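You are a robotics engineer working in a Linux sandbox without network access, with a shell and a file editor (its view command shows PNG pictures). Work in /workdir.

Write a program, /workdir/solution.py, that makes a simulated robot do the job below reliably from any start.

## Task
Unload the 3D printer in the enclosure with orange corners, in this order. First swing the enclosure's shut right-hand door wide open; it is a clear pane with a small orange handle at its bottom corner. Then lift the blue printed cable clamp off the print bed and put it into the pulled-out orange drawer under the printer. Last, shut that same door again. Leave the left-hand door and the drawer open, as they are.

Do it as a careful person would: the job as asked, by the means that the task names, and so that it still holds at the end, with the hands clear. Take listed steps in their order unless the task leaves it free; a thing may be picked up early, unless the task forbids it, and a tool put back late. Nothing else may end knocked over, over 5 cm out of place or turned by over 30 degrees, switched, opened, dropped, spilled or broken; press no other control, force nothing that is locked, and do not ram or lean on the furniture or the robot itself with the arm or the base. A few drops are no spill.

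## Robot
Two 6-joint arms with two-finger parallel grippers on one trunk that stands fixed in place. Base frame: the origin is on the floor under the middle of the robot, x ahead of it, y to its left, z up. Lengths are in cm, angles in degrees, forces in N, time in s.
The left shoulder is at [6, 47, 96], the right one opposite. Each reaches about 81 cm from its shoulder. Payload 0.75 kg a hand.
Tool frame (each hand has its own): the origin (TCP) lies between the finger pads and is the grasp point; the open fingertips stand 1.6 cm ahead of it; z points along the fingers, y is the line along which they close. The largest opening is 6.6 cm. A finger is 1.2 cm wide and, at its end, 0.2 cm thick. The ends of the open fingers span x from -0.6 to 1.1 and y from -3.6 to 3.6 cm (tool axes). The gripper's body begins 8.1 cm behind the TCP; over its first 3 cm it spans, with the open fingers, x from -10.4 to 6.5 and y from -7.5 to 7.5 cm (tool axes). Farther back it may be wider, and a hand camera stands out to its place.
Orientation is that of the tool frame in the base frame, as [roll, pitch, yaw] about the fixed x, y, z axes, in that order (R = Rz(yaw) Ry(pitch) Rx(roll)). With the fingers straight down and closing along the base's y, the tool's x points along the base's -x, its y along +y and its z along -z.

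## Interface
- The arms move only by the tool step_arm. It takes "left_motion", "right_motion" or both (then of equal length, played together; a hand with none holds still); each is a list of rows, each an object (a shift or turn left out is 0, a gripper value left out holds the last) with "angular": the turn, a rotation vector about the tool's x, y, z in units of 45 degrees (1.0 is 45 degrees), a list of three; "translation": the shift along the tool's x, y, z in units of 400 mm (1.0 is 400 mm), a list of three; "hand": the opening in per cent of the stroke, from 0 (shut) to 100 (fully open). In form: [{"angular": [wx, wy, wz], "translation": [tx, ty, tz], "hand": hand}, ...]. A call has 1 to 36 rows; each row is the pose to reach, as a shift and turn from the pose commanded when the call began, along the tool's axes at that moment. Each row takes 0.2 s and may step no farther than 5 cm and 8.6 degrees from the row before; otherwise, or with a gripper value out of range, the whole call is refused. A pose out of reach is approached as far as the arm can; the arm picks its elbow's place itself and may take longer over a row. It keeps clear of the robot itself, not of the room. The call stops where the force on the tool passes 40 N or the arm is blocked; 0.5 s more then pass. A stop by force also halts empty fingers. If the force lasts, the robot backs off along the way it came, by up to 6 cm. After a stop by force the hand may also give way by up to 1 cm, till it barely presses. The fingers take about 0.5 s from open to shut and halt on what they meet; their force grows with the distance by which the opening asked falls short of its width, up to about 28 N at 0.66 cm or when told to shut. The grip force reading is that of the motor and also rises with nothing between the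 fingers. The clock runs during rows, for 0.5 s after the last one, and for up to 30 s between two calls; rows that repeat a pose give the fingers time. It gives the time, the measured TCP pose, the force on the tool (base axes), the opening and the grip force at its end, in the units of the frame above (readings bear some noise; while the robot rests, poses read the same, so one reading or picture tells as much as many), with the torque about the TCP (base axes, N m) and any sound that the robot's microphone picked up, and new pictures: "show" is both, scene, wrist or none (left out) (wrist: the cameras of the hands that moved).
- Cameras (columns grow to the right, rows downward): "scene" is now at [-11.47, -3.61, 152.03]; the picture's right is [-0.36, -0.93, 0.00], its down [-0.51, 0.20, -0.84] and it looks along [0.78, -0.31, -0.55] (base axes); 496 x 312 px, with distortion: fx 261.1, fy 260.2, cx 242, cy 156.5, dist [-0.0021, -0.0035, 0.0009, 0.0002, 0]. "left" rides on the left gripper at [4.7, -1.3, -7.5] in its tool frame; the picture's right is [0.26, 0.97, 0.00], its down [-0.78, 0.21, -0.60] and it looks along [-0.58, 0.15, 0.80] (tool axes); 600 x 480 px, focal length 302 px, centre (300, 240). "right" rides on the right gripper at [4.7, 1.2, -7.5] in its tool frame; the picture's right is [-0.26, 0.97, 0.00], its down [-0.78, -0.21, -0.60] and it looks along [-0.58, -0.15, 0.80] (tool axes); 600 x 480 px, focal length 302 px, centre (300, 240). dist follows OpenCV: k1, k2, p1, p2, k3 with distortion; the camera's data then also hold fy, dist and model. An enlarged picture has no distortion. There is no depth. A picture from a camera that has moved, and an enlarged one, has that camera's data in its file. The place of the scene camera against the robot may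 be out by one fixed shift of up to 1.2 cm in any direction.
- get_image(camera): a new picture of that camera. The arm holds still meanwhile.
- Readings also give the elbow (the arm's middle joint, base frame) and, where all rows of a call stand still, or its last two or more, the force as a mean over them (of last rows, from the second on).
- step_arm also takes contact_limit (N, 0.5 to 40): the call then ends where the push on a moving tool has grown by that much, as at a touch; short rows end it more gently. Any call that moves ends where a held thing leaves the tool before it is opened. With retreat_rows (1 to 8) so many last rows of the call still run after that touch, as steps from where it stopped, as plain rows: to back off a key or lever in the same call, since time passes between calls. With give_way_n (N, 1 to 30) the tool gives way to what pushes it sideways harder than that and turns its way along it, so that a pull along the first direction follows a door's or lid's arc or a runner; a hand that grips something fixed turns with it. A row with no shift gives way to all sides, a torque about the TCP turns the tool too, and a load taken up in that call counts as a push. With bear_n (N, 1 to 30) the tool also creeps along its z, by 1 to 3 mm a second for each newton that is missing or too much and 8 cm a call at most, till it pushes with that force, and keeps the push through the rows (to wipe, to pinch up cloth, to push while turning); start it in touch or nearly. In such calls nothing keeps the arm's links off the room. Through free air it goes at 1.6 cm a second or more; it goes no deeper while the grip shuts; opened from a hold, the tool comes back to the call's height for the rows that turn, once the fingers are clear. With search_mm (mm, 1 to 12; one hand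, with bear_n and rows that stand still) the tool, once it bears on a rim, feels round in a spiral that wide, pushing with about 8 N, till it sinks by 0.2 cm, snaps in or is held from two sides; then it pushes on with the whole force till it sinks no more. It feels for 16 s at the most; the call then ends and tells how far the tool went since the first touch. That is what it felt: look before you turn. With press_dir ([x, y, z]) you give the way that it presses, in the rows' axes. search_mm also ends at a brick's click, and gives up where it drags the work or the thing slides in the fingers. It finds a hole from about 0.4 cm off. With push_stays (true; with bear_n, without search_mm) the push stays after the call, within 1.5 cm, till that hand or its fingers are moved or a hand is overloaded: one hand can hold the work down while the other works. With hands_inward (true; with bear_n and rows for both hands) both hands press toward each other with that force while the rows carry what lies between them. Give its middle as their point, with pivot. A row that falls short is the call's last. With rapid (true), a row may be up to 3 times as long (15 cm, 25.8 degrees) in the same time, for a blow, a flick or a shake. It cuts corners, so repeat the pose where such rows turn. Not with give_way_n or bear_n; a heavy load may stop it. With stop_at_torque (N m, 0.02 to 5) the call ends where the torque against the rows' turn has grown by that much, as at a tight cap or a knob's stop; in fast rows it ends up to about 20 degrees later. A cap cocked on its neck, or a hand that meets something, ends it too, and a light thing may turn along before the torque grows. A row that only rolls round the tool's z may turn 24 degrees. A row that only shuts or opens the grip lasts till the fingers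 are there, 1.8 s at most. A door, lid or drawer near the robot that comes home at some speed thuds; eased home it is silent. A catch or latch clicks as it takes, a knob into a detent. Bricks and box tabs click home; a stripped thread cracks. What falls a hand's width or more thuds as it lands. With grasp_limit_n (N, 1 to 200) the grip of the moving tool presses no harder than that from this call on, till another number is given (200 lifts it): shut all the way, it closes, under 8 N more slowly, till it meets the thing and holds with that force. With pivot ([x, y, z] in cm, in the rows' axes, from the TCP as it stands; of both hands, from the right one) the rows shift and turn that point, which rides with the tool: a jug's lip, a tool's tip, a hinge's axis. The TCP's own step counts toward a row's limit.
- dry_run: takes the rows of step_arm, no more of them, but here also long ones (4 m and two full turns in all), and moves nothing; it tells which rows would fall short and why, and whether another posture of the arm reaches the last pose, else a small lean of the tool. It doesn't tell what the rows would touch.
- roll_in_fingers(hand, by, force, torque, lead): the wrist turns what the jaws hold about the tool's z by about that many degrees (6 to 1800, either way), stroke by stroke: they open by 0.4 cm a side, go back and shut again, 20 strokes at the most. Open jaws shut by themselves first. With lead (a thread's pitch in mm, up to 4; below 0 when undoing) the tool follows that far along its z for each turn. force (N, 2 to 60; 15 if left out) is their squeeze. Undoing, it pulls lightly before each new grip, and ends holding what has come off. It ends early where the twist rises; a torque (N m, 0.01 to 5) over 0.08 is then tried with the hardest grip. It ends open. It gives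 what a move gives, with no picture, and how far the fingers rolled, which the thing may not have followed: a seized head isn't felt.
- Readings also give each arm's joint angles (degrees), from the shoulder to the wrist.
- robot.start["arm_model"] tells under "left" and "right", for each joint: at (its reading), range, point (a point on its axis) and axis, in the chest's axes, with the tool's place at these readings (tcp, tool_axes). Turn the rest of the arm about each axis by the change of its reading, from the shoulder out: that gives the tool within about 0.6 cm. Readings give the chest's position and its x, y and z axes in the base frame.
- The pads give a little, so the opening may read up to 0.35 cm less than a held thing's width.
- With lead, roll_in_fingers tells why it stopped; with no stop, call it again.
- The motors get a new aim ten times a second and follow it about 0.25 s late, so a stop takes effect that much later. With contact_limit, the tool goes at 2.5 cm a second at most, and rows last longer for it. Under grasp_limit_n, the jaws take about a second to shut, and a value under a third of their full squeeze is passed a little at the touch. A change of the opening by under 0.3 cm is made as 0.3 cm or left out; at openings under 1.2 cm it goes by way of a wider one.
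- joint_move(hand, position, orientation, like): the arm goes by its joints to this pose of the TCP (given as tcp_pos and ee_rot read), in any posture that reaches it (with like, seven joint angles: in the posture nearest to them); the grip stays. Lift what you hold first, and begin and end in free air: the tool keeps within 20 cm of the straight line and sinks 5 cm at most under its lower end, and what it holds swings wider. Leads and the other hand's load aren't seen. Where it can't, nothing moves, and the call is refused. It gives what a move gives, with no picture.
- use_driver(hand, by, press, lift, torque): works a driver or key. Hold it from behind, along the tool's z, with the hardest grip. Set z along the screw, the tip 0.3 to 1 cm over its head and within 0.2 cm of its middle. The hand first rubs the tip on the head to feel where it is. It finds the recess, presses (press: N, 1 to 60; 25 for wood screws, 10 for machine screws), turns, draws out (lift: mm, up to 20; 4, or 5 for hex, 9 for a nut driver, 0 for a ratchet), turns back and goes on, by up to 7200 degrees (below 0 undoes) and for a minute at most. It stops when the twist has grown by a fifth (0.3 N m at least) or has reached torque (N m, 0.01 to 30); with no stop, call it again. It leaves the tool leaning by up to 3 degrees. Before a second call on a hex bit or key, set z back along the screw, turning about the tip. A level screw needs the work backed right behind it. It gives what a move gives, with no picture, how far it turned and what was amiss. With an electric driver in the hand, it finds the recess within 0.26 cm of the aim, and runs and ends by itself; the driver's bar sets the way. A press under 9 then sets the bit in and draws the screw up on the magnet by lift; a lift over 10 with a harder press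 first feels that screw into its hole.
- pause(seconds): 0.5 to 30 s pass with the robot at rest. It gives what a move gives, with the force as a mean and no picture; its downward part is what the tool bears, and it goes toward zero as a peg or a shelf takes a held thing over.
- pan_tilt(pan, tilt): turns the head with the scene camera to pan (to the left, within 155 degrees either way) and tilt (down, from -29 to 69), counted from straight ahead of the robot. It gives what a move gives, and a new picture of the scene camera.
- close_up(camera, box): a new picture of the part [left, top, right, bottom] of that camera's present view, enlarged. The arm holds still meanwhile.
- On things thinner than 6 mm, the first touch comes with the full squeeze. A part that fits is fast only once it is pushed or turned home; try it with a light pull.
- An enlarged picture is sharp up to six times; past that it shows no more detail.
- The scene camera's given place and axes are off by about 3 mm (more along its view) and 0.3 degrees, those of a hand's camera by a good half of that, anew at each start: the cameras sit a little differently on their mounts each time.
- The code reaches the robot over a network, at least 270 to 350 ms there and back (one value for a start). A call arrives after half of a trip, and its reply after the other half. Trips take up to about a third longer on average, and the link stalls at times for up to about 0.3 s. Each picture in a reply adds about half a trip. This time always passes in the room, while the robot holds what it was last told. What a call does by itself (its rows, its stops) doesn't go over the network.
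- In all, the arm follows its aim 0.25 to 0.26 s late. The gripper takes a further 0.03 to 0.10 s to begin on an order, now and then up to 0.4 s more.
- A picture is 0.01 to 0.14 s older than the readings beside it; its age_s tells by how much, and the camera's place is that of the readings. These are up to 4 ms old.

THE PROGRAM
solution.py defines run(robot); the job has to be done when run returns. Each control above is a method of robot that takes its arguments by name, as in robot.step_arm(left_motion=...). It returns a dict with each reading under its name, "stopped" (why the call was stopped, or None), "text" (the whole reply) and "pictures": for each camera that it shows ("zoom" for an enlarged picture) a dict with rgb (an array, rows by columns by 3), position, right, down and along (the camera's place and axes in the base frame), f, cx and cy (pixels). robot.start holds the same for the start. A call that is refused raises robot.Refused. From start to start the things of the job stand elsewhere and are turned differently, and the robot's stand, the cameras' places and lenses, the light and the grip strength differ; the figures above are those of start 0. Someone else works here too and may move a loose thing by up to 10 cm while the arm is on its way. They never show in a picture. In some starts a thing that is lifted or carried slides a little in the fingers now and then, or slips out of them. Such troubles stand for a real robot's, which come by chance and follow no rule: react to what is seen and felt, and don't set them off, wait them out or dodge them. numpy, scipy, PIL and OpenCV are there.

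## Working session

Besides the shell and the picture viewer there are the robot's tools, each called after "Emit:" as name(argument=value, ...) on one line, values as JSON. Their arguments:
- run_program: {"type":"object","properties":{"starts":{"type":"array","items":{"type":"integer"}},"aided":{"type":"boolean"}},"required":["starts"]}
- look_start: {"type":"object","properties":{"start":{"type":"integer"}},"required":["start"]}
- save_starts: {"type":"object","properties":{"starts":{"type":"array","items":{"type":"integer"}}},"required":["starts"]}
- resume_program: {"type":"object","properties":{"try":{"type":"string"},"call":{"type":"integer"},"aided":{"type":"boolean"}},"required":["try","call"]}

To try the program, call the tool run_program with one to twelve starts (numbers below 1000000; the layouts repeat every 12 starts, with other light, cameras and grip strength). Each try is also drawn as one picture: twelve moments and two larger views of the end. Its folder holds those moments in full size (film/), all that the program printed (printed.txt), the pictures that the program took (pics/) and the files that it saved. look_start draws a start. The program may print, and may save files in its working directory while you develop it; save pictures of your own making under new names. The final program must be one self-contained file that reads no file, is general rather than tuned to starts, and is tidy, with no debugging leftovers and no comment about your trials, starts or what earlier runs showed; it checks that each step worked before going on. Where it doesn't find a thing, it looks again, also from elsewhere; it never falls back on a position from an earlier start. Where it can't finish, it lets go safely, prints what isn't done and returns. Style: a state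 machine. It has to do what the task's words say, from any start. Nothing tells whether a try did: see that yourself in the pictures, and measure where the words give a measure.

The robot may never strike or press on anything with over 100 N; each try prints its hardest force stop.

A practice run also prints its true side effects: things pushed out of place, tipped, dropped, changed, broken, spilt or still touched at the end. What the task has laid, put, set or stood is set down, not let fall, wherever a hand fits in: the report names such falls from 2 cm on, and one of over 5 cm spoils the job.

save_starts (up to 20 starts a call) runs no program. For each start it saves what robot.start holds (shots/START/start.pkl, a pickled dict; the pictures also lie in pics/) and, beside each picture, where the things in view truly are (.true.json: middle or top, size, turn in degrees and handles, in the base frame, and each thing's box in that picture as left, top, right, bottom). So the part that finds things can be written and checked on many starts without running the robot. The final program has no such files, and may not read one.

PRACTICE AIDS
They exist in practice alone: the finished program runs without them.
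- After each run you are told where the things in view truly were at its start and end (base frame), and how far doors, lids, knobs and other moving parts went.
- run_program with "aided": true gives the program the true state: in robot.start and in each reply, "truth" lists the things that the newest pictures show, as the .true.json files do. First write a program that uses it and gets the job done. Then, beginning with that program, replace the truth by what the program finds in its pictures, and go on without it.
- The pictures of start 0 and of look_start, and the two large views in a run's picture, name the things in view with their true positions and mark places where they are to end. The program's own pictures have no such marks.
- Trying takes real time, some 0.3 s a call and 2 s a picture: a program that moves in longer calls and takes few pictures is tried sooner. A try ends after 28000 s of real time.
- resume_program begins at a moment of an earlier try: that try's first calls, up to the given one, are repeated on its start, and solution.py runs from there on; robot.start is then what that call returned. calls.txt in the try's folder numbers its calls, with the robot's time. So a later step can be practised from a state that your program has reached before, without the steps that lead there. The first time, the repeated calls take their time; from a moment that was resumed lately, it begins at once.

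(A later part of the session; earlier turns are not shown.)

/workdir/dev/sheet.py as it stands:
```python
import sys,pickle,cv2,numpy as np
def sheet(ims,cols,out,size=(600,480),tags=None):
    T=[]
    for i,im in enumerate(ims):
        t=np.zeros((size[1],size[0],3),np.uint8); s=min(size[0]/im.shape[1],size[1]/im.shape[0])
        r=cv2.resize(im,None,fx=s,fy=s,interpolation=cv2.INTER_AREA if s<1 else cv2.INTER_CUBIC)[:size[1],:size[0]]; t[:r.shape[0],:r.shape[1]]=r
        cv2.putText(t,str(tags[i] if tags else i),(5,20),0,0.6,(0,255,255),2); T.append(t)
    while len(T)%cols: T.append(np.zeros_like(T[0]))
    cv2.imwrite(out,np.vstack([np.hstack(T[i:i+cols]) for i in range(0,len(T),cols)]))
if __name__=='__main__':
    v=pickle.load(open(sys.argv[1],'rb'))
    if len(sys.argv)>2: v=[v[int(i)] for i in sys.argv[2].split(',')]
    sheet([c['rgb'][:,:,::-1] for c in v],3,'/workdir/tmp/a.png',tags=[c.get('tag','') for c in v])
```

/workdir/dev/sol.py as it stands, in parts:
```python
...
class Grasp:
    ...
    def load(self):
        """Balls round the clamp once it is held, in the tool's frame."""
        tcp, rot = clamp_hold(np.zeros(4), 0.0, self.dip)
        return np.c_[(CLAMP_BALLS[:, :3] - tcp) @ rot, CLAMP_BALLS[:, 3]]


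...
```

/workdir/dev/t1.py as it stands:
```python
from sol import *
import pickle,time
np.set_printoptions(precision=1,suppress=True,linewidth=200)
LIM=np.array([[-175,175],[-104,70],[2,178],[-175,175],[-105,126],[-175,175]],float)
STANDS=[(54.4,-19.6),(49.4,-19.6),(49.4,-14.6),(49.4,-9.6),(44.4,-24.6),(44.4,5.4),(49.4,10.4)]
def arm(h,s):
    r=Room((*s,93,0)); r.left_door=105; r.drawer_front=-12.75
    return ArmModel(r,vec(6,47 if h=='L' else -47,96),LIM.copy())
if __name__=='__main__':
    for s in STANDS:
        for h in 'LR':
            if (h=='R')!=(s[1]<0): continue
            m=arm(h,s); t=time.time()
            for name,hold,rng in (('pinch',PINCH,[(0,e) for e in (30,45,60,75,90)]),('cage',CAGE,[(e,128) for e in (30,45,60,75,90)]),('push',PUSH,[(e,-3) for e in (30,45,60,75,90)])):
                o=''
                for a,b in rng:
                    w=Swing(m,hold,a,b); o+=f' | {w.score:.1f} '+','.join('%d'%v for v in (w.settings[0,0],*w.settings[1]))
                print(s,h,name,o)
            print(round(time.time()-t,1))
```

```bash
cd /workdir/dev; cat p4.py
```

```text
# -------------------------------------------------------------------------------------- moving

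STIFFNESS = vec(1.7, 2.4, 3.0, 0.85, 0.85, 0.85)    # N m for a degree that a joint is held back
FRICTION_LEADS = np.array([(-0.15, -0.5, -0.65, -0.3, -0.3, -0.3),     # going down
                           (0.15, 0.5, 0.3, 0.3, 0.3, 0.3)])           # going up


class Stopped(Setback):
    """A move was ended by the robot."""


class Arm(ArmModel):
    """A real arm: it allows for its joints' friction and for the error of their readings."""

    def __init__(self, robot, hand, room):
        model = robot.start["arm_model"][hand]
        super().__init__(room, np.add(robot.start["chest position"], model["point"][1]),
                         np.delete(model["range"], 2, axis=0))
        self.robot, self.hand = robot, hand
        self.offsets = np.zeros(6)      # true joint angles less their readings
        self.mount = np.zeros(6)        # shift and turn of the hand's camera on its mount
        self.sightings = []
        self.rising = np.ones(6, int)   # which way each joint last turned
        self.sag = 1.7                  # the shoulder's extra lead for lifting the stretched arm
        self.trim = np.zeros(3)         # what the commands need on top of the joints' leads
        self.opening = FULL_OPENING
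        self.note(robot.start)
        self.command = forward(self.reading)

    def note(self, reply):
        self.reply = reply
        self.width = reply[f"{self.hand}_grip_width"]
        self.force = np.array(reply[f"{self.hand}_wrist_force"])
        rot = Rotation.from_euler("xyz", reply[f"{self.hand}_ee_rot"], degrees=True).as_matrix()
        self.reading = inverse(np.array(reply[f"{self.hand}_tcp_pos"]) - self.shoulder, rot)

    @property
    def q(self):
        return self.reading + self.offsets

    @staticmethod
    def stretch(q):
        elbow, wrist, _ = links(q)
        return max((elbow + 1.2 * wrist) @ turn(2, q[0])[:, 0] / 80, 0)

    def lead(self, q, push):
        """How far the joints' commands have to be ahead, for their friction and for a push."""
        lead = FRICTION_LEADS[self.rising, range(6)]
        lead[1] -= 0 if self.rising[1] else self.sag * self.stretch(q)
        if push is not None:
            levers = (self.pose(q + 0.01 * np.eye(6))[0] - self.pose(q)[0]) / np.radians(0.01) / 100
            lead += levers @ push / STIFFNESS
        return lead

    def send(self, poses, **options):
        """Play commanded poses as rows."""
        rows = [self.command]
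        for tcp, rot in poses:
            start, axes = rows[-1]
            twist = rotvec(axes.T @ rot)
            parts = int(max(np.linalg.norm(tcp - start) / 4.5, np.linalg.norm(twist) / 7.5)) + 1
            rows += [(start + share * (tcp - start), axes @ from_rotvec(share * twist))
                     for share in np.linspace(0, 1, parts + 1)[1:]]
        for first in range(1, len(rows), 36):
            part, (origin, axes) = rows[first:first + 36], self.command
            motion = [{"translation": ((tcp - origin) @ axes / 40).tolist(),
                       "angular": (rotvec(axes.T @ rot) / 45).tolist(),
                       "hand": 100 * self.opening / FULL_OPENING} for tcp, rot in part]
            self.note(self.robot.step_arm(**{f"{self.hand}_motion": motion}, **options))
            if self.reply["stopped"]:
                self.command, self.trim = forward(self.reading), np.zeros(3)
                raise Stopped(f"the {self.hand} arm {self.reply['stopped']}")
            self.command = part[-1]

    def drive(self, path, pace, touching=False, push=None):
        """Go along a joint path, by pace cm a row (a number or a function of the postures)."""
        paces = np.broadcast_to(pace(path) if callable(pace) else pace, len(path))
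        times = np.r_[0, np.cumsum(travel(path[:-1], path[1:]) / paces[1:] + 1e-9)]
        rows = np.linspace(0, times[-1], int(times[-1]) + 2)[1:]
        poses, extreme, was_rising = [], path[0], self.rising[1]
        for q in np.array([np.interp(rows, times, joint) for joint in path.T]).T:
            back = (extreme - q) * (2 * self.rising - 1)
            reverses = back > 0.12 / JOINT_LEVERS
            extreme = np.where(reverses | (back < 0), q, extreme)
            self.rising = self.rising ^ reverses
            tcp, rot = forward(extreme - self.offsets + self.lead(q, push))
            poses.append((tcp + self.trim, rot))
        self.send(poses + poses[-1:])
        if not touching:
            self.learn(extreme, self.rising[1] != was_rising and travel(path[0], path[-1]) < 12)

    def learn(self, goal, shoulder_reversed):
        """Let the commands make up for what the arm has just missed its goal by."""
        miss = forward(goal - self.offsets)[0] - forward(self.reading)[0]
        if shoulder_reversed and self.stretch(goal) > 0.3:
            lever = np.cross(turn(2, goal[0])[:, 1], forward(goal)[0]) * np.radians(1)
            short = miss @ lever / (lever @ lever)
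            change = short * (2 * self.rising[1] - 1) / self.stretch(goal)
            self.sag = np.clip(self.sag + 0.7 * change, 0.5, 3.0)
            miss = miss if self.rising[1] else miss - 0.7 * short * lever
        self.trim = np.clip(self.trim + miss, -1.2, 1.2)

    def follow(self, path, pace, touching=False, push=None):
        """Drive along a path. A stretched arm's friction alone can stop it; it then goes on."""
        path = densify(path, 0.25)
        while True:
            try:
                return self.drive(path, pace, touching, push)
            except Stopped:
                done = travel(self.q, path).argmin()
                if touching or self.q[2] > 60 or done < 2:
                    raise
                path = np.array([self.q, *path[min(done + 1, len(path) - 1):]])

    def miss(self, goal):
        (p0, p1), (r0, r1) = forward([self.q, goal])
        return np.linalg.norm(p1 - p0) + 0.05 * np.linalg.norm(rotvec(r0.T @ r1))

    def settle(self, goal, tolerance=0.25):
        for _ in range(3):
            if self.miss(goal) > tolerance:
                self.follow([self.q, goal], 0.7)

    def reach(self, tcp, rot):
        q = self.solve(tcp, rot)
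        if np.isnan(q).any():
            raise Setback(f"a pose is out of the {self.hand} arm's reach")
        return q

    def go(self, goal):
        """Go to a posture through free air, slowly where it is tight."""
        def pace(q):
            return np.clip(1.5 * self.clearance(q, self.opening), 1.5, 5.0)
        self.follow(route(self, self.q, goal, self.opening), pace)

    def glide(self, tcp, rot, pace=1.0, touching=False):
        """Take the tool straight to a pose nearby."""
        start, axes = self.pose(self.q)
        share = np.linspace(0, 1, 6)[1:, None]
        path = self.reach(start + share * (tcp - start),
                          axes @ from_rotvec(share * rotvec(axes.T @ rot)))
        self.follow([self.q, *path], pace, touching)
        if not touching:
            self.settle(path[-1])

    def grip(self, opening, force=200):
        self.opening = opening
        self.send([self.command] * 3, grasp_limit_n=force)

    def look(self):
        """A picture of the hand's camera, placed where the camera is believed to be."""
        tcp, rot = forward(self.reading)
        view = View(self.robot.get_image(camera=self.hand)["pictures"][self.hand])
        view = view.moved(rot.T, -rot.T @ (tcp + self.shoulder))
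        self.camera = view.eye, view.axes
        view.eye, view.axes = self.mounted(self.mount)
        view.covers = [finger.moved(np.eye(3), vec(0, side * self.width / 2, 0))
                       for finger, side in zip(FINGERS, (-1, 1))]
        return view.moved(*self.pose(self.q)[::-1])

    def mounted(self, mount):
        eye, axes = self.camera
        return eye + axes @ mount[:3], axes @ from_rotvec(mount[3:])


class Calibration:
    """Joint offsets, camera mounts and the enclosure's site, from what the hands have seen."""

    SITE_SPREAD = vec(0.8, 0.8, 0.5, 0.7)
    ARM_SPREAD = vec(0.5, 0.5, 0.5, 2.5, 2.5, 2.5, 0.17, 0.17, 0.3, 0.2, 0.2, 0.2)
    POSE_NOISE = vec(0.12, 0.12, 0.12, 0.25, 0.25, 0.25)

    def __init__(self, room, arms):
        self.room, self.arms, self.first_site = room, arms, room.site.copy()
        self.values = np.zeros(4 + 12 * len(arms))
        self.spread = np.r_[self.SITE_SPREAD, np.tile(self.ARM_SPREAD, len(arms))]

    def add(self, arm, view, fit):
        """Take in a fit of the landmarks, made about the TCP, to a hand's picture."""
        seen = view.moved(*fit.inverse())
        noise = np.linalg.inv(fit.information) + np.diag(self.POSE_NOISE ** 2)
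        arm.sightings.append((arm.reading, seen.eye, seen.axes, fit.pivot,
                              np.linalg.inv(np.linalg.cholesky(noise))))
        self.values = least_squares(self.misses, self.values, x_scale=self.spread).x
        self.misses(self.values)

    def misses(self, values):
        self.room.site = self.first_site + values[:4]
        misses = [values / self.spread]
        for arm, own in zip(self.arms, values[4:].reshape(-1, 12)):
            arm.offsets, arm.mount = own[:6], own[6:]
            if arm.sightings:
                readings, eyes, axes, pivots, weights = map(np.array, zip(*arm.sightings))
                tcp, rot = arm.pose(readings + arm.offsets)
                eye, view_axes = arm.mounted(arm.mount)
                error = rot @ view_axes @ axes.transpose(0, 2, 1)
                shift = tcp + rot @ eye + apply(error, pivots - eyes) - pivots
                miss = apply(weights, np.c_[shift, rotvec(error)])
                miss[-1] *= 2
                misses.append(miss.ravel())
        return np.concatenate(misses)


class Head:
    """The scene camera, with its own idea of where the enclosure stands."""

    def __init__(self, robot):
        self.robot = robot
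        self.picture = robot.start["pictures"]["scene"]
        self.rot, self.shift = np.eye(3), np.zeros(3)

    def turn_to(self, pan, tilt):
        self.picture = self.robot.pan_tilt(pan=float(pan), tilt=float(tilt))["pictures"]["scene"]

    def face(self, point):
        x, y, z = (point - self.shift) @ self.rot - self.picture["position"]
        self.turn_to(np.degrees(np.arctan2(y, x)), np.degrees(np.arctan2(-z, np.hypot(x, y))))

    def whole_view(self):
        return View(self.picture).moved(self.rot, self.shift)

    def close_view(self, points):
        view = self.whole_view()
        pixels = np.clip(view.project(points), 0, view.size - 1)
        box = [*np.floor(pixels.min(0)), *np.ceil(pixels.max(0))]
        reply = self.robot.close_up(camera="scene", box=[int(edge) for edge in box])
        return View(reply["pictures"]["zoom"]).moved(self.rot, self.shift)

    def find_enclosure(self):
        """Whether the present picture shows the enclosure."""
        site = search_enclosure(View(self.picture))
        self.rot = turn(2, -site[3])
        self.shift = -self.rot @ site[:3]
        return self.align(self.whole_view(), 40)

    def align(self, view, least_support):
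        fit = Fit(view, LANDMARKS, vec(0, 20, 0), (1.5, 1.5, 1, 0.3, 0.3, 3), search=False)
        if fit.support < least_support or fit.share < 0.45:
            return False
        rot, shift = fit.inverse()
        self.rot, self.shift = rot @ self.rot, rot @ self.shift + shift
        return True

    def site(self):
        middle = vec(0, 20, 0)
        yaw = -rotvec(self.rot)[2]
        return vec(*((middle - self.shift) @ self.rot - turn(2, yaw) @ middle), yaw)
```

```bash
cd /workdir/dev; cat p5.py; echo ------; cat e4.py; echo ------; cat dbg.py; echo -----; cat show.py
```

```text
# ------------------------------------------------------------------------------------- the job

class Job:
    def __init__(self, robot):
        self.robot, self.head = robot, Head(robot)

    def door_model(self, angle):
        return moved(DOOR, turn(2, angle))

    def drawer_model(self, front):
        return moved(DRAWER, shift=vec(front, 0, 0))

    def survey(self):
        head = self.head
        for pan in (None, 0, -35, 35):
            if pan is not None:
                head.turn_to(pan, 35)
            if head.find_enclosure():
                break
        else:
            raise Setback("the enclosure is not in sight")
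        self.room = room = Room(head.site())
        self.arms = [Arm(self.robot, hand, room) for hand in ("left", "right")]
        head.face(vec(-8, 16, 4))
        self.measure_left_door()
        for arm in self.arms:
            self.rest(arm)
        if not head.align(head.close_view(corners(-3, 3, -4, 48, -10, 6)), 100):
            raise Setback("the enclosure's front is hidden")
        room.site = head.site()
        self.calibration = Calibration(room, self.arms)
        self.measure_left_door()
        front = best_setting(head.close_view(corners(-17, 0, 4, 21, -10, -5)), self.drawer_model,
                             np.arange(-17, -6, 0.15), LANDMARKS)
        if front is None:
            raise Setback("the pulled-out drawer is not in sight")
        room.drawer_front = front
        self.measure_door()

    def measure_left_door(self):
        view = self.head.close_view(corners(-22, 0, 36, 58, 0, 2))
        angle = best_setting(view, lambda a: moved(LEFT_DOOR, turn(2, -a), LEFT_HINGE),
                             np.arange(60, 131, 0.7), LANDMARKS)
        if angle is not None:
            self.room.left_door = angle

    def measure_door(self):
        view = self.head.close_view(apply(turn(2, np.arange(0, 131, 10)), vec(0, 23, 1)))
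        scenery = LANDMARKS + self.drawer_model(self.room.drawer_front)
        angle = best_setting(view, self.door_model, np.arange(-2, 133, 0.7), scenery)
        if angle is None:
            raise Setback("the door's handle is not in sight")
        self.room.door = max(angle, 0)

    def use(self, arm):
        """Make an arm the working one."""
        idle = self.arms[arm is self.arms[0]]
        centres, radii = idle.balls(idle.q[None], idle.opening)
        arm.other_arm = np.c_[centres[0], radii]
        return arm

    def rest(self, arm):
        """Fold an arm up, out of the other one's way and out of the head's view."""
        self.use(arm)
        waist, shoulder, roll = grid(range(-60, 61, 10), (-55, -45, -35), (-90, -45, 0, 45, 90))
        q = np.c_[waist, shoulder, 70 - shoulder, 0 * roll, 0 * roll + 100, roll]
        score = np.minimum(arm.clearance(q, FULL_OPENING), 3.5) - 0.01 * np.abs(waist)
        arm.go(q[(score - 0.002 * np.abs(roll) - 0.005 * np.abs(shoulder + 45)).argmax()])

    def sight(self, arm):
        """Look with a hand, and correct the arm's calibration by the landmarks in the picture."""
        room, view = self.room, arm.look()
        spread = (1.2,) * 3 + (4,) * 3 if not arm.sightings else (0.5,) * 3 + (1.2,) * 3
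        door = self.door_model(room.door)
        solids = LANDMARKS + self.drawer_model(room.drawer_front) + (door if room.door < 1 else [])
        fit = Fit(view, solids, arm.pose(arm.q)[0], spread, door if room.door >= 1 else [],
                  search=not arm.sightings)
        if fit.support < 40 or fit.share < 0.5:
            return view, False
        self.calibration.add(arm, view, fit)
        return view.moved(*fit.inverse()), True

    def calibrate(self, arm):
        """Show the enclosure's front to a hand that has not seen it yet."""
        x, y, heading, dip = grid((-14, -11, -8), range(8, 36, 4), range(-60, 61, 10), (30, 45))
        tcp = np.c_[x, y, 0 * x + 10]
        q = arm.solve(tcp, aim(heading, dip))
        off_panel = np.degrees(np.arctan2(18 - y, 4 - x)) - heading
        score = (np.minimum(arm.clearance(q, FULL_OPENING), 3.5) - np.abs(off_panel) / 20
                 - np.abs(heading) / 60 - np.nan_to_num(np.abs(q[:, 3])) / 90)
        for best in np.argsort(-score)[:12:4]:
            if arm.sightings:
                return
            arm.go(q[best])
            self.sight(arm)
        if not arm.sightings:
            raise Setback(f"the {arm.hand} hand's camera does not make out the enclosure")
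------

def run(robot):
    try: explore(robot)
    finally: dump()
def explore(robot):
    job=Job(robot); job.survey(); room=job.room
    print('site',room.site,'door',room.door,room.left_door,room.drawer_front)
    for a in job.arms: job.use(a)
    sw=best_swing(job.arms,PINCH,0,(60,)); arm=job.use(sw.arm); print(arm.hand,sw.settings,sw.score)
    job.calibrate(arm)
    arm.grip(4.0)
    arm.go(arm.reach(*sw.pose(0,1.0))); job.sight(arm); arm.glide(*sw.pose(0,.4)); job.sight(arm); arm.grip(2.6)
    arm.glide(*sw.pose(0)); keep(arm.look(),'in',DOOR)
    arm.grip(0); print('w',arm.width); keep(arm.look(),'shut',DOOR)
    def ang():
        p,R=arm.pose(arm.q); c=p+R@PINCH.contact; return np.degrees(np.arctan2(c[1],c[0])-np.arctan2(20.85,-1.75)),np.hypot(*c[:2]),c[2]
    a0=ang()[0]
    for f in range(0,29,3):
        arm.follow(arm.reach(*sw.pose(np.array([0,.8]))),1.,True,push=vec(-f,0,0)); arm.look(); print('pull',f,np.array(ang()),TRUTH['orange enclosure right door']['now'])
        if ang()[0]>a0+1.5: break
    last=ang()[0]-a0
    for a in (10,20,60):
        arm.follow([arm.q,*arm.reach(*sw.pose(np.linspace(last,a,5)[1:]))],1.,True); last=a; print(a,np.array(ang()))
        if a in (4,10,20,60): keep(arm.look(),'a%d'%a,job.door_model(ang()[0]))
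    arm.grip(3.2); arm.glide(*sw.pose(60,1.0)); job.measure_door(); robot.pause(seconds=5); job.measure_door()
    sw=best_swing([arm],CAGE,room.door,(128,)); print(sw.settings,sw.score)
    arm.grip(6.6); arm.go(arm.reach(*sw.pose(room.door,1.0))); keep(arm.look(),'cage0',job.door_model(room.door))
    arm.glide(*sw.pose(room.door)); keep(arm.look(),'cage1',job.door_model(room.door)); arm.grip(2.8)
    arm.follow(arm.reach(*sw.pose(np.linspace(room.door,128,15))),2.,True); keep(arm.look(),'cage2',job.door_model(126))
    arm.grip(6.6); arm.glide(*sw.pose(126,1.0)); room.door=126; job.rest(arm); job.measure_door()
    keep(job.head.close_view(corners(4,29,6,33,6.5,8)),'bed')
    keep(job.head.close_view(corners(-13,0,4,21,-10,-5)),'drawer')
    c=room.from_base(np.array([t for t in robot.start['truth'] if 'clamp' in t['name']][0]['centre']))
    keep(job.head.close_view(c+corners(-4,4,-4,4,-1,1)),'clamp')
    for d,hd,dip in ((vec(-3,-3,6),30,30),(vec(-2,2,5),-10,35),(vec(-1,-1,4),20,60),(vec(-2,4,3),-40,30),(vec(-5,0,3),0,20)):
        q=arm.solve(c+d,aim(hd,dip))
        if arm.clearance(q[None],6.6)[0]>2: arm.go(q); keep(job.sight(arm)[0],'cl')

    sw=best_swing([arm],CAGE,room.door,(55,)); print(sw.settings,sw.score)
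    arm.go(arm.reach(*sw.pose(room.door,1.0))); arm.glide(*sw.pose(room.door)); arm.grip(2.8)
    arm.follow(arm.reach(*sw.pose(np.linspace(room.door,55,15))),2.,True); arm.grip(6.6); arm.glide(*sw.pose(57,1.0)); job.measure_door()
    sw=best_swing([arm],PUSH,room.door,(-3,)); print(sw.settings,sw.score)
    arm.grip(0); arm.go(arm.reach(*sw.pose(room.door,1.0))); arm.glide(*sw.pose(room.door,.2)); last=room.door
    for a in (20,10,6,4,2,1,0,-1,-2):
        arm.follow(arm.reach(*sw.pose(np.linspace(last,a,8))),1.,True); last=a; keep(arm.look(),'p%d'%a,DOOR); print(a,TRUTH['orange enclosure right door']['now'])
    arm.glide(*sw.pose(0,1.)); job.sight(arm); job.measure_door()
------


# ---- dev only
import pickle, time
np.set_printoptions(precision=2, suppress=True, linewidth=200)
LOG = {'moves': [], 'views': []}
TRUTH = {}
def keep(view, tag, solids=(), scenery=(), **more):
    LOG['views'].append(dict(tag=tag, rgb=view.rgb, eye=view.eye, axes=view.axes, focal=view.focal, centre=view.centre, covers=[s.points for s in view.covers],
                             outline=outline(view, solids, scenery, 3)[1] if len(solids) else np.zeros((0, 2)), **more))
_note = Arm.note
def note(self, reply):
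    _note(self, reply)
    for t in reply.get('truth', []) or []: TRUTH[t['name']] = t
Arm.note = note
_drive = Arm.drive
def drive(self, path, pace, touching=False, push=None):
    q0 = self.reading
    try: _drive(self, path, pace, touching, push)
    finally:
        LOG['moves'].append(dict(hand=self.hand, q0=q0, q=self.reading, cmd=inverse(*self.command), rising=self.rising.copy(), goal=path[-1] - self.offsets, touching=touching, F=self.force, t=self.reply['t'], stopped=self.reply['stopped']))
        p, R = self.pose(self.q); g = self.pose(path[-1])[0]
        snd = [l for l in self.reply['text'].split('\n') if 'sound' in l.lower() or 'click' in l or 'thud' in l]
        print(f"  {self.hand[0]} t={self.reply['t']:.0f} p={p} miss={p - g} e={self.q[2]:.0f} up={self.rising[1]} trim={self.trim} sag={self.sag:.1f} F={self.force.round(0)} w={self.width} {'T' if touching else ''} {(self.reply['stopped'] or '')[:90]} {snd or ''}")
Arm.drive = drive
_Fit = Fit.__init__
def fit_init(self, view, solids, pivot, spread, scenery=(), search=True):
    _Fit(self, view, solids, pivot, spread, scenery, search)
    print('  fit', len(LOG['views']), self.motion, self.support, round(self.share, 2))
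    keep(view.moved(*self.inverse()), 'fit%d' % len(LOG['views']), solids, scenery)
Fit.__init__ = fit_init
_best = best_setting
def best_setting(view, model, settings, scenery, slack=4.0):
    r = _best(view, model, settings, scenery, slack)
    print('  setting', len(LOG['views']), r)
    keep(view, 'set%d' % len(LOG['views']), model(r) if r is not None else [], scenery)
    return r
_add = Calibration.add
def add(self, arm, view, fit):
    _add(self, arm, view, fit)
    print('  calib site', self.room.site, 'off', arm.offsets, 'mount', arm.mount, 'chi', round(float((self.misses(self.values) ** 2).sum()), 1))
Calibration.add = add
def dump():
    for v in LOG['views']: v['jpg'] = cv2.imencode('.jpg', v.pop('rgb')[:, :, ::-1], [1, 97])[1]
    pickle.dump(LOG, open('log.pkl', 'wb'))

_look = Arm.look
def look(self):
    class Spy:
        def __init__(s, r): s.r = r
        def get_image(s, **k):
            reply = s.r.get_image(**k)
            for t in reply.get('truth', []) or []: TRUTH[t['name']] = t
            return reply
    robot, self.robot = self.robot, Spy(self.robot)
    try: return _look(self)
    finally: self.robot = robot
Arm.look = look
-----
import sys,pickle,cv2,numpy as np,glob
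from sheet import sheet
def load(run):
    return pickle.load(open(glob.glob(f'/workdir/runs/{int(run):03d}_*/log.pkl')[0],'rb'))
if __name__=='__main__':
    V=load(sys.argv[1])['views']; idx=range(len(V))
    if len(sys.argv)>2: idx=[int(i) for i in sys.argv[2].split(',')]
    ims=[]
    for i in idx:
        v=V[i]; im=cv2.imdecode(v['jpg'],1); im=(255*(im/255.)**.75).astype(np.uint8)
        for p in v['outline']: cv2.circle(im,tuple(np.round(p).astype(int).tolist()),0,(0,255,0),-1)
        ims.append(im)
    n=len(ims); cols=2 if n<=4 else 3 if n<=9 else 4
    sheet(ims,cols,'/workdir/tmp/a.png',size=(600,480) if n<=6 else (450,360) if n<=9 else (400,300),tags=[f"{i} {V[i]['tag']}" for i in idx])
def view_of(v):
    import sol
    rgb=cv2.imdecode(v['jpg'],1)[:,:,::-1]
    w=sol.View(dict(rgb=rgb,f=v['focal'][0],fy=v['focal'][1],cx=v['centre'][0],cy=v['centre'][1],position=v['eye'],right=v['axes'][:,0],down=v['axes'][:,1],along=v['axes'][:,2]))
    w.covers=[sol.Solid(p,sol.HIDDEN) for p in v['covers']]
    return w
def overlay(w,solids,scenery=(),k=2,gamma=.75):
    import sol
    im=cv2.resize((255*(w.rgb[:,:,::-1]/255.)**gamma).astype(np.uint8),None,fx=k,fy=k,interpolation=cv2.INTER_CUBIC)
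    if len(solids):
        for p in sol.outline(w,solids,scenery,2)[1]: cv2.circle(im,tuple(np.round((p+.5)*k-.5).astype(int).tolist()),1,(0,255,0),-1)
    return im
```

View /workdir/start0/pics/000_scene.png

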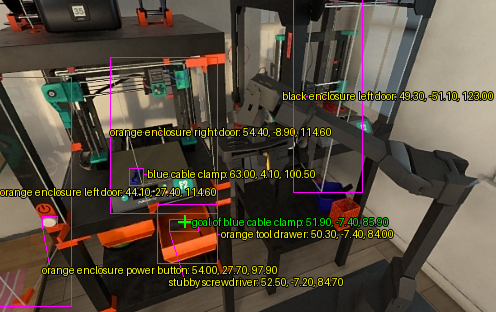

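```bash
cd /workdir; ls; ls runs; ls runs/010*; cat runs/010*/printed.txt | cut -c1-220 | tail -90; cat dev/t2.py; cat dev/sheet.py
```

```text
dev
pics
runs
shots
solution.py
start0
tmp
002_start1
003_start3
004_start3
005_start1
006_start8
007_start1
008_start3
009_start0
009_start3
010_start3
calls.txt
film
film.png
log.pkl
pics
printed.txt
solution.py
  fit 0 [-0.55  0.07 -0.2  -0.01  0.01 -0.03] 74 0.78
  setting 1 104.46420988517909
  l t=6 p=[-30.24  67.45  19.12] miss=[-0.01  0.16 -0.1 ] e=115 up=0 trim=[ 0.01 -0.16  0.1 ] sag=1.7 F=[ 5. -3. 10.] w=6.6   
  r t=10 p=[-30.29 -26.77  19.05] miss=[-0.12 -0.06 -0.17] e=116 up=0 trim=[0.12 0.06 0.17] sag=1.7 F=[ 7. -1. 10.] w=6.6   
  fit 2 [-0.49  0.01  0.4  -0.03 -0.02  0.07] 161 0.88
  setting 3 104.42875048647855
  setting 4 -12.831360926532048
  setting 5 0.3505509184803937
site [ 50.37 -20.31  93.2    0.04] door 0.3505509184803937 104.42875048647855 -12.831360926532048
right [[-10.    22.   -90.     0.74]
 [-20.    22.   -90.     0.74]] 1.78906677519483
  r t=19 p=[-8.   16.17 10.41] miss=[-0.    0.17  0.41] e=76 up=1 trim=[ 0.12 -0.11 -0.24] sag=1.7 F=[ -8. -17.  -2.] w=6.6   
  fit 6 [-0.93  0.24 -0.15 -3.66 -1.72  1.3 ] 194 0.89
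  calib site [ 49.46 -19.7   93.08   0.05] off [-0.36 -0.17 -0.12  2.17 -1.23  2.06] mount [-0.02  0.03  0.12  0.02  0.    0.02] chi 4.6
  r t=26 p=[-6.95 21.2   1.82] miss=[ 0.15 -0.06 -0.18] e=60 up=1 trim=[-0.03 -0.05 -0.06] sag=1.7 F=[ -5. -20.   2.] w=4.01   
  fit 7 [-0.    0.17  0.24 -0.1  -1.03  0.05] 140 0.99
  calib site [ 49.53 -19.42  93.17   0.22] off [-0.52 -0.22 -0.3   3.01 -1.41  1.42] mount [ 0.04  0.12  0.16 -0.08  0.1   0.08] chi 10.3
  r t=28 p=[-4.36 21.4   1.35] miss=[ 0.04  0.14 -0.06] e=54 up=1 trim=[-0.07 -0.18 -0.  ] sag=1.7 F=[-11. -23.   2.] w=4.01   
  fit 8 [ 0.01  0.    0.01 -0.02 -0.18  0.06] 129 0.98
  calib site [ 49.53 -19.43  93.17   0.23] off [-0.52 -0.22 -0.33  3.09 -1.36  1.34] mount [ 0.04  0.12  0.16 -0.08  0.11  0.09] chi 10.5
  r t=32 p=[-2.62 21.18  1.02] miss=[-0.02 -0.08  0.01] e=51 up=1 trim=[-0.05 -0.1  -0.01] sag=1.7 F=[-12. -24.   2.] w=2.58   
w 1.12
  r t=36 p=[-2.69 21.16  0.89] miss=[ 0.2  -0.07 -0.11] e=53 up=0 trim=[-0.05 -0.1  -0.01] sag=1.7 F=[17. 32. -6.] w=1.12 T  
pull 0 [ 0.93 20.91  0.63] 0.1
  r t=38 p=[-2.71 21.15  0.89] miss=[ 0.18 -0.07 -0.11] e=53 up=0 trim=[-0.05 -0.1  -0.01] sag=1.7 F=[ 10.   3. -10.] w=1.12 T  
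pull 3 [ 0.99 20.9   0.63] 0.1
  r t=40 p=[-2.73 21.13  0.89] miss=[ 0.16 -0.09 -0.11] e=53 up=0 trim=[-0.05 -0.1  -0.01] sag=1.7 F=[24. 29. -7.] w=1.12 T  
pull 6 [ 1.06 20.88  0.63] 0.1
  r t=42 p=[-2.87 21.12  0.89] miss=[ 0.03 -0.1  -0.11] e=53 up=0 trim=[-0.05 -0.1  -0.01] sag=1.7 F=[20.  7. -8.] w=1.12 T  
pull 9 [ 1.43 20.89  0.63] 0.5
  r t=44 p=[-3.59 21.1   0.84] miss=[-0.7  -0.12 -0.16] e=53 up=0 trim=[-0.05 -0.1  -0.01] sag=1.7 F=[15.  9. -0.] w=1.16 T  
pull 12 [ 3.42 20.95  0.58] 2.6
  r t=49 p=[-6.12 20.39  0.88] miss=[ 0.12 -0.11 -0.12] e=72 up=0 trim=[-0.05 -0.1  -0.01] sag=1.7 F=[ 9. 22. -2.] w=1.12 T  
10 [10.42 20.85  0.62]
  r t=54 p=[-9.42 19.    0.89] miss=[ 0.29 -0.13 -0.12] e=88 up=0 trim=[-0.05 -0.1  -0.01] sag=1.7 F=[ 8. 19. -2.] w=1.12 T  
20 [20.1  20.76  0.63]
  r t=68 p=[-19.41   8.21   0.94] miss=[ 0.34 -0.28 -0.06] e=139 up=0 trim=[-0.05 -0.1  -0.01] sag=1.7 F=[ 7. 14. -5.] w=1.16 T  
60 [61.   20.56  0.68]
  r t=73 p=[-21.96   4.59   2.1 ] miss=[ 0.05 -0.    0.1 ] e=148 up=0 trim=[-0.1  -0.09 -0.12] sag=1.7 F=[ 6. 12. -7.] w=3.23   
  setting 14 57.591443296725146
  setting 15 57.59354786070112
[[  0.   5.   0.   6.]
 [-36.   5.   0.   6.]] 2.2119999999999997
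  r t=90 p=[-22.29  14.12   5.92] miss=[-0.   -0.03 -0.08] e=71 up=1 trim=[-0.1  -0.07 -0.04] sag=1.7 F=[ -1. -20.   2.] w=6.6   
  r t=94 p=[-17.26  10.93   6.22] miss=[-0.04 -0.    0.22] e=79 up=0 trim=[-0.06 -0.08 -0.11] sag=1.5 F=[ 3. 21. -6.] w=6.6   
  r t=107 p=[-16.17 -12.5    5.95] miss=[-0.09  0.06 -0.05] e=159 up=0 trim=[-0.06 -0.08 -0.11] sag=1.5 F=[  3.  13. -12.] w=2.79 T  
  r t=115 p=[-21.32 -15.66   6.04] miss=[ 0.03 -0.14  0.04] e=167 up=0 trim=[-0.09  0.06 -0.15] sag=1.5 F=[ 6. 12. -9.] w=6.6   
  r t=125 p=[-33.18 -27.33  15.43] miss=[-0.03  0.13 -0.08] e=125 up=0 trim=[-0.05 -0.07 -0.05] sag=1.5 F=[ 2.  3. -4.] w=6.6   
  setting 19 125.44908566150582
  r t=138 p=[ 4.46 14.74 10.2 ] miss=[ 0.02 -0.05 -0.13] e=68 up=1 trim=[-0.08 -0.03  0.09] sag=1.5 F=[-12. -17.  -0.] w=6.6   
  fit 23 [-0.21  0.04 -0.08  0.2   0.08 -0.32] 57 1.0
  calib site [ 49.58 -19.33  93.17   0.14] off [-0.49 -0.15 -0.48  2.97 -1.21  1.29] mount [0.12 0.09 0.38 0.01 0.15 0.11] chi 14.4
[[-27.  15.   0.   6.]
 [  0.  15.   0.   6.]] 2.237626403980543
  r t=150 p=[-21.66 -15.14   6.02] miss=[-0.15  0.17  0.02] e=167 up=0 trim=[ 0.06 -0.14  0.02] sag=1.5 F=[ 0. 10. -2.] w=6.6   
  r t=156 p=[-16.51 -11.82   6.25] miss=[0.11 0.01 0.25] e=158 up=1 trim=[-0.04 -0.15 -0.22] sag=1.5 F=[-9. -8.  1.] w=6.6   
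  r t=158 p=[-16.52 -11.79   6.16] miss=[0.1  0.04 0.16] e=158 up=1 trim=[-0.11 -0.16 -0.33] sag=1.5 F=[-2. -9.  4.] w=6.6   
  r t=159 p=[-16.49 -11.81   6.1 ] miss=[0.13 0.02 0.1 ] e=158 up=1 trim=[-0.18 -0.18 -0.35] sag=1.5 F=[-0. -7.  6.] w=6.6   
  r t=174 p=[-16.93  11.56   5.57] miss=[-0.22 -0.14 -0.43] e=73 up=1 trim=[-0.18 -0.18 -0.35] sag=1.5 F=[ -4. -20.   0.] w=2.79 T  
  r t=178 p=[-22.39  14.27   5.72] miss=[-0.24 -0.11 -0.28] e=67 up=1 trim=[ 0.06 -0.07 -0.07] sag=1.5 F=[ -1. -21.   1.] w=6.6   
  r t=179 p=[-22.25  14.38   5.86] miss=[-0.11  0.   -0.14] e=67 up=0 trim=[ 0.13 -0.09 -0.05] sag=1.6 F=[-1.  4. -7.] w=6.6   
  setting 25 57.50513169299217
[[-15.  15. -90.   4.]
 [  0.  15. -90.   4.]] 2.3754246745219363
  r t=190 p=[-19.51   5.63   4.67] miss=[ 0.19 -0.01  0.26] e=146 up=1 trim=[-0.05 -0.09 -0.3 ] sag=1.6 F=[-1.  2.  5.] w=0.0   
  r t=192 p=[-17.89   8.32   4.31] miss=[ 0.09 -0.02 -0.11] e=139 up=1 trim=[-0.13 -0.07 -0.19] sag=1.6 F=[ -5. -12.   2.] w=0.0   
  r t=204 p=[-8.63 17.54  4.28] miss=[-0.19 -0.04 -0.14] e=98 up=1 trim=[-0.13 -0.07 -0.19] sag=1.6 F=[ -6. -15.   3.] w=0.0 T  
20 21.7
  r t=208 p=[-5.41 18.67  4.18] miss=[-0.15 -0.04 -0.23] e=85 up=1 trim=[-0.13 -0.07 -0.19] sag=1.6 F=[ -8. -16.   2.] w=0.0 T  
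10 11.6
  r t=211 p=[-4.08 18.98  4.21] miss=[-0.14 -0.02 -0.2 ] e=80 up=1 trim=[-0.13 -0.07 -0.19] sag=1.6 F=[ -8. -18.   3.] w=0.0 T  
6 7.7
  r t=213 p=[-3.5  19.12  4.13] miss=[-0.23  0.01 -0.28] e=77 up=1 trim=[-0.13 -0.07 -0.19] sag=1.6 F=[ -7. -15.   3.] w=0.0 T  
4 5.8
  r t=215 p=[-2.77 19.14  4.16] miss=[-0.15 -0.06 -0.25] e=74 up=1 trim=[-0.13 -0.07 -0.19] sag=1.6 F=[ -8. -20.   3.] w=0.0 T  
2 3.7
  r t=217 p=[-2.42 19.2   4.17] miss=[-0.14 -0.04 -0.24] e=72 up=1 trim=[-0.13 -0.07 -0.19] sag=1.6 F=[ -9. -20.   2.] w=0.0 T  
1 2.6
  r t=218 p=[-2.23 19.28  4.15] miss=[-0.29  0.01 -0.26] e=71 up=1 trim=[-0.13 -0.07 -0.19] sag=1.6 F=[-13. -22.   3.] w=0.0 T  
0 2.2
  r t=220 p=[-2.16 19.4   4.12] miss=[-0.56  0.1  -0.3 ] e=69 up=1 trim=[-0.13 -0.07 -0.19] sag=1.6 F=[-16. -24.   3.] w=0.0 T  
-1 1.9
  r t=222 p=[-2.08 19.54  4.14] miss=[-0.81  0.22 -0.27] e=68 up=1 trim=[-0.13 -0.07 -0.19] sag=1.6 F=[-20. -24.   5.] w=0.0 T  
-2 1.7
  r t=226 p=[-6.14 19.16  4.33] miss=[-0.2  -0.11 -0.08] e=77 up=0 trim=[ 0.07  0.03 -0.17] sag=1.6 F=[ 7. 16. -6.] w=0.0   
  r t=227 p=[-5.89 19.39  4.39] miss=[ 0.05  0.12 -0.03] e=76 up=1 trim=[ 0.05 -0.05 -0.05] sag=1.5 F=[ -8. -17.   2.] w=0.0   
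  fit 35 [ 0.11 -0.02 -0.15 -0.17 -0.57 -0.21] 47 0.89
  calib site [ 49.71 -19.32  92.94   0.19] off [-0.5  -0.06 -0.27  2.95 -1.48  1.62] mount [ 0.02  0.11  0.38 -0.01  0.17  0.14] chi 15.8
  setting 36 4.247392165614851
from t1 import *
from show import load,view_of,overlay
CL={0:(8.6,23.7,-105),1:(13.8,12.7,-140),2:(8.6,28,-108),3:(9.5,15,-43),4:(17.1,28,-154),5:(6.5,26,-127),6:(10.6,17.8,-66),7:(10.8,21.3,26),8:(14.3,24.1,58),9:(14.4,16.3,-77),10:(11,18.5,64),11:(14.3,21.8,-90)}
ST={0:0,1:6,2:1,3:1,4:5,5:1,6:2,7:3,8:4,9:5,10:5,11:4}
V=load(10)['views']; CONT=drawer_contents(view_of(V[21]),-12.8)
def ready(h,s):
    m=arm(h,s); m.room.door=127; m.room.drawer_contents=CONT; return m
if __name__=='__main__':
    print(CONT)
    w=view_of(V[20]); r=Room((0,0,0,0)); f=clamp_sightings(w,r); t=time.time(); p=clamp_pose(view_of(V[22]),f[0]); print(f,p,clamp_overlap(view_of(V[22]),p),time.time()-t)
    w=view_of(V[23]); p2=refine_clamp(w,p,(.4,.4,.3,.1,.1,3)); print(p2,clamp_overlap(w,p),clamp_overlap(w,p2))
    for n,(x,y,yaw) in CL.items():
        s=STANDS[ST[n]]; o=''
        for h in 'LR':
            m=ready(h,s); c=vec(x,y,BED_Z,yaw+90); m.room.clamp_balls=clamp_balls(c); g=Grasp(m,c)
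            if np.isfinite(g.score):
                o+=f' | {h} {g.score:.1f} gap {g.gap:.1f} skew {g.skew:.0f} dip {g.dip:.0f} e {m.solve(*g.pose(c))[2]:.0f}'; m.room.clamp_balls=NO_BALLS; m.load=g.load(); t=time.time()
                try: p=Placement(m,g.dip); o+=f' -> {p.spot[[0,1,3]]} dip {p.dip:.0f} gap {p.gap:.1f} sc {p.score:.1f} ({time.time()-t:.0f}s)'
                except Setback as e: o+=' no place'
        print(n,o)
import sys,pickle,cv2,numpy as np
def sheet(ims,cols,out,size=(600,480),tags=None):
    T=[]
    for i,im in enumerate(ims):
        t=np.zeros((size[1],size[0],3),np.uint8); s=min(size[0]/im.shape[1],size[1]/im.shape[0])
        r=cv2.resize(im,None,fx=s,fy=s,interpolation=cv2.INTER_AREA if s<1 else cv2.INTER_CUBIC)[:size[1],:size[0]]; t[:r.shape[0],:r.shape[1]]=r
        cv2.putText(t,str(tags[i] if tags else i),(5,20),0,0.6,(0,255,255),2); T.append(t)
    while len(T)%cols: T.append(np.zeros_like(T[0]))
    cv2.imwrite(out,np.vstack([np.hstack(T[i:i+cols]) for i in range(0,len(T),cols)]))
if __name__=='__main__':
    v=pickle.load(open(sys.argv[1],'rb'))
    if len(sys.argv)>2: v=[v[int(i)] for i in sys.argv[2].split(',')]
    sheet([c['rgb'][:,:,::-1] for c in v],3,'/workdir/tmp/a.png',tags=[c.get('tag','') for c in v])
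```

```bash
cd /workdir; ls shots; cat shots/3/pics/000_scene.true.json 2>/dev/null | python3 -c "
import json,sys
d=json.load(sys.stdin)
for t in (d if isinstance(d,list) else d.get('things',d)): print(t)
"; cat dev/t1.py
```

```text
0
1
10
11
2
3
4
5
6
7
8
9
{'name': 'orange enclosure right door', 'centre': [49.4, -8.9, 114.6], 'handles': [[47.5, 1.3, 93.6]], 'moves': 'turns', 'axis': [0.0, 0.0, 1.0], 'pivot': [49.4, -19.6, 93.0], 'now': 0.0, 'shut_open': [0.0, 130.0], 'box': [116, 53, 227, 217]}
{'name': 'blue cable clamp', 'centre': [58.9, -4.6, 100.5], 'size': [2.5, 7.0, 1.9], 'yaw': -43.0, 'tilt': 0, 'foot_top_z': [99.5, 101.4], 'box': [160, 163, 182, 176]}
{'name': 'orange tool drawer', 'centre': [45.3, -7.4, 84.0], 'handles': [[35.7, -7.3, 82.9]], 'moves': 'slides', 'axis': [-1.0, 0.0, 0.0], 'now': 13.0, 'shut_open': [0.0, 16.0], 'box': [163, 208, 226, 270]}
{'name': 'orange enclosure left door', 'centre': [39.1, 27.4, 114.6], 'handles': [[29.8, 31.8, 93.6]], 'moves': 'turns', 'axis': [0.0, 0.0, -1.0], 'pivot': [49.4, 24.6, 93.0], 'now': 105.0, 'shut_open': [0.0, 130.0], 'box': [-15, 73, 74, 315]}
{'name': 'orange enclosure power button', 'centre': [49.0, 27.7, 97.9], 'handles': [[48.4, 27.7, 97.9]], 'moves': 'slides', 'axis': [1.0, 0.0, 0.0], 'now': -0.0, 'shut_open': [0.0, 0.3], 'box': [45, 218, 61, 230]}
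{'name': 'black enclosure left door', 'centre': [44.3, -51.1, 123.0], 'handles': [[33.3, -49.3, 117.4]], 'moves': 'turns', 'axis': [0.0, 0.0, -1.0], 'pivot': [54.0, -52.6, 96.9], 'now': 99.0, 'shut_open': [0.0, 130.0], 'box': [307, -5, 395, 198]}
{'name': 'hex key', 'centre': [41.0, -7.2, 83.3], 'size': [9.5, 3.6, 0.5], 'yaw': -86.0, 'tilt': 0, 'foot_top_z': [83.1, 83.6], 'handles': [[39.4, -6.4, 83.3]]}
{'name': 'stubby screwdriver', 'centre': [47.5, -7.2, 84.7], 'size': [9.5, 3.6, 3.3], 'yaw': -95.0, 'tilt': 0, 'foot_top_z': [83.1, 86.4], 'handles': [[47.7, -4.6, 84.7]], 'box': [177, 223, 206, 235]}
{'name': 'black enclosure power button', 'centre': [53.6, -50.0, 102.6], 'handles': [[53.0, -50.0, 102.6]], 'moves': 'slides', 'axis': [1.0, 0.0, 0.0], 'now': -0.0, 'shut_open': [0.0, 0.3], 'box': [300, 141, 310, 151]}
{'name': 'pink nozzle label', 'centre': [56.4, -47.4, 136.6], 'size': [7.0, 1.7, 0.0], 'yaw': -90.0, 'tilt': 90, 'foot_top_z': [133.1, 140.1], 'box': [304, 26, 311, 53]}
{'name': 'orange enclosure printer dial', 'centre': [52.7, 8.4, 96.9], 'handles': [[52.5, 8.4, 97.1]], 'moves': 'turns', 'axis': [0.73, 0.0, -0.68], 'pivot': [53.1, 8.4, 96.5], 'now': -50.0, 'shut_open': [-50.0, 50.0], 'box': [128, 196, 135, 204]}
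from sol import *
import pickle,time
np.set_printoptions(precision=1,suppress=True,linewidth=200)
LIM=np.array([[-175,175],[-104,70],[2,178],[-175,175],[-105,126],[-175,175]],float)
STANDS=[(54.4,-19.6),(49.4,-19.6),(49.4,-14.6),(49.4,-9.6),(44.4,-24.6),(44.4,5.4),(49.4,10.4)]
def arm(h,s):
    r=Room((*s,93,0)); r.left_door=105; r.drawer_front=-12.75
    return ArmModel(r,vec(6,47 if h=='L' else -47,96),LIM.copy())
if __name__=='__main__':
    for s in STANDS:
        for h in 'LR':
            if (h=='R')!=(s[1]<0): continue
            m=arm(h,s); t=time.time()
            for name,hold,rng in (('pinch',PINCH,[(0,e) for e in (30,45,60,75,90)]),('cage',CAGE,[(e,128) for e in (30,45,60,75,90)]),('push',PUSH,[(e,-3) for e in (30,45,60,75,90)])):
                o=''
                for a,b in rng:
                    w=Swing(m,hold,a,b); o+=f' | {w.score:.1f} '+','.join('%d'%v for v in (w.settings[0,0],*w.settings[1]))
                print(s,h,name,o)
            print(round(time.time()-t,1))
```

```bash
cd /workdir/dev; python3 show.py 10 20,21,22,23
```

```text
(no output)
```

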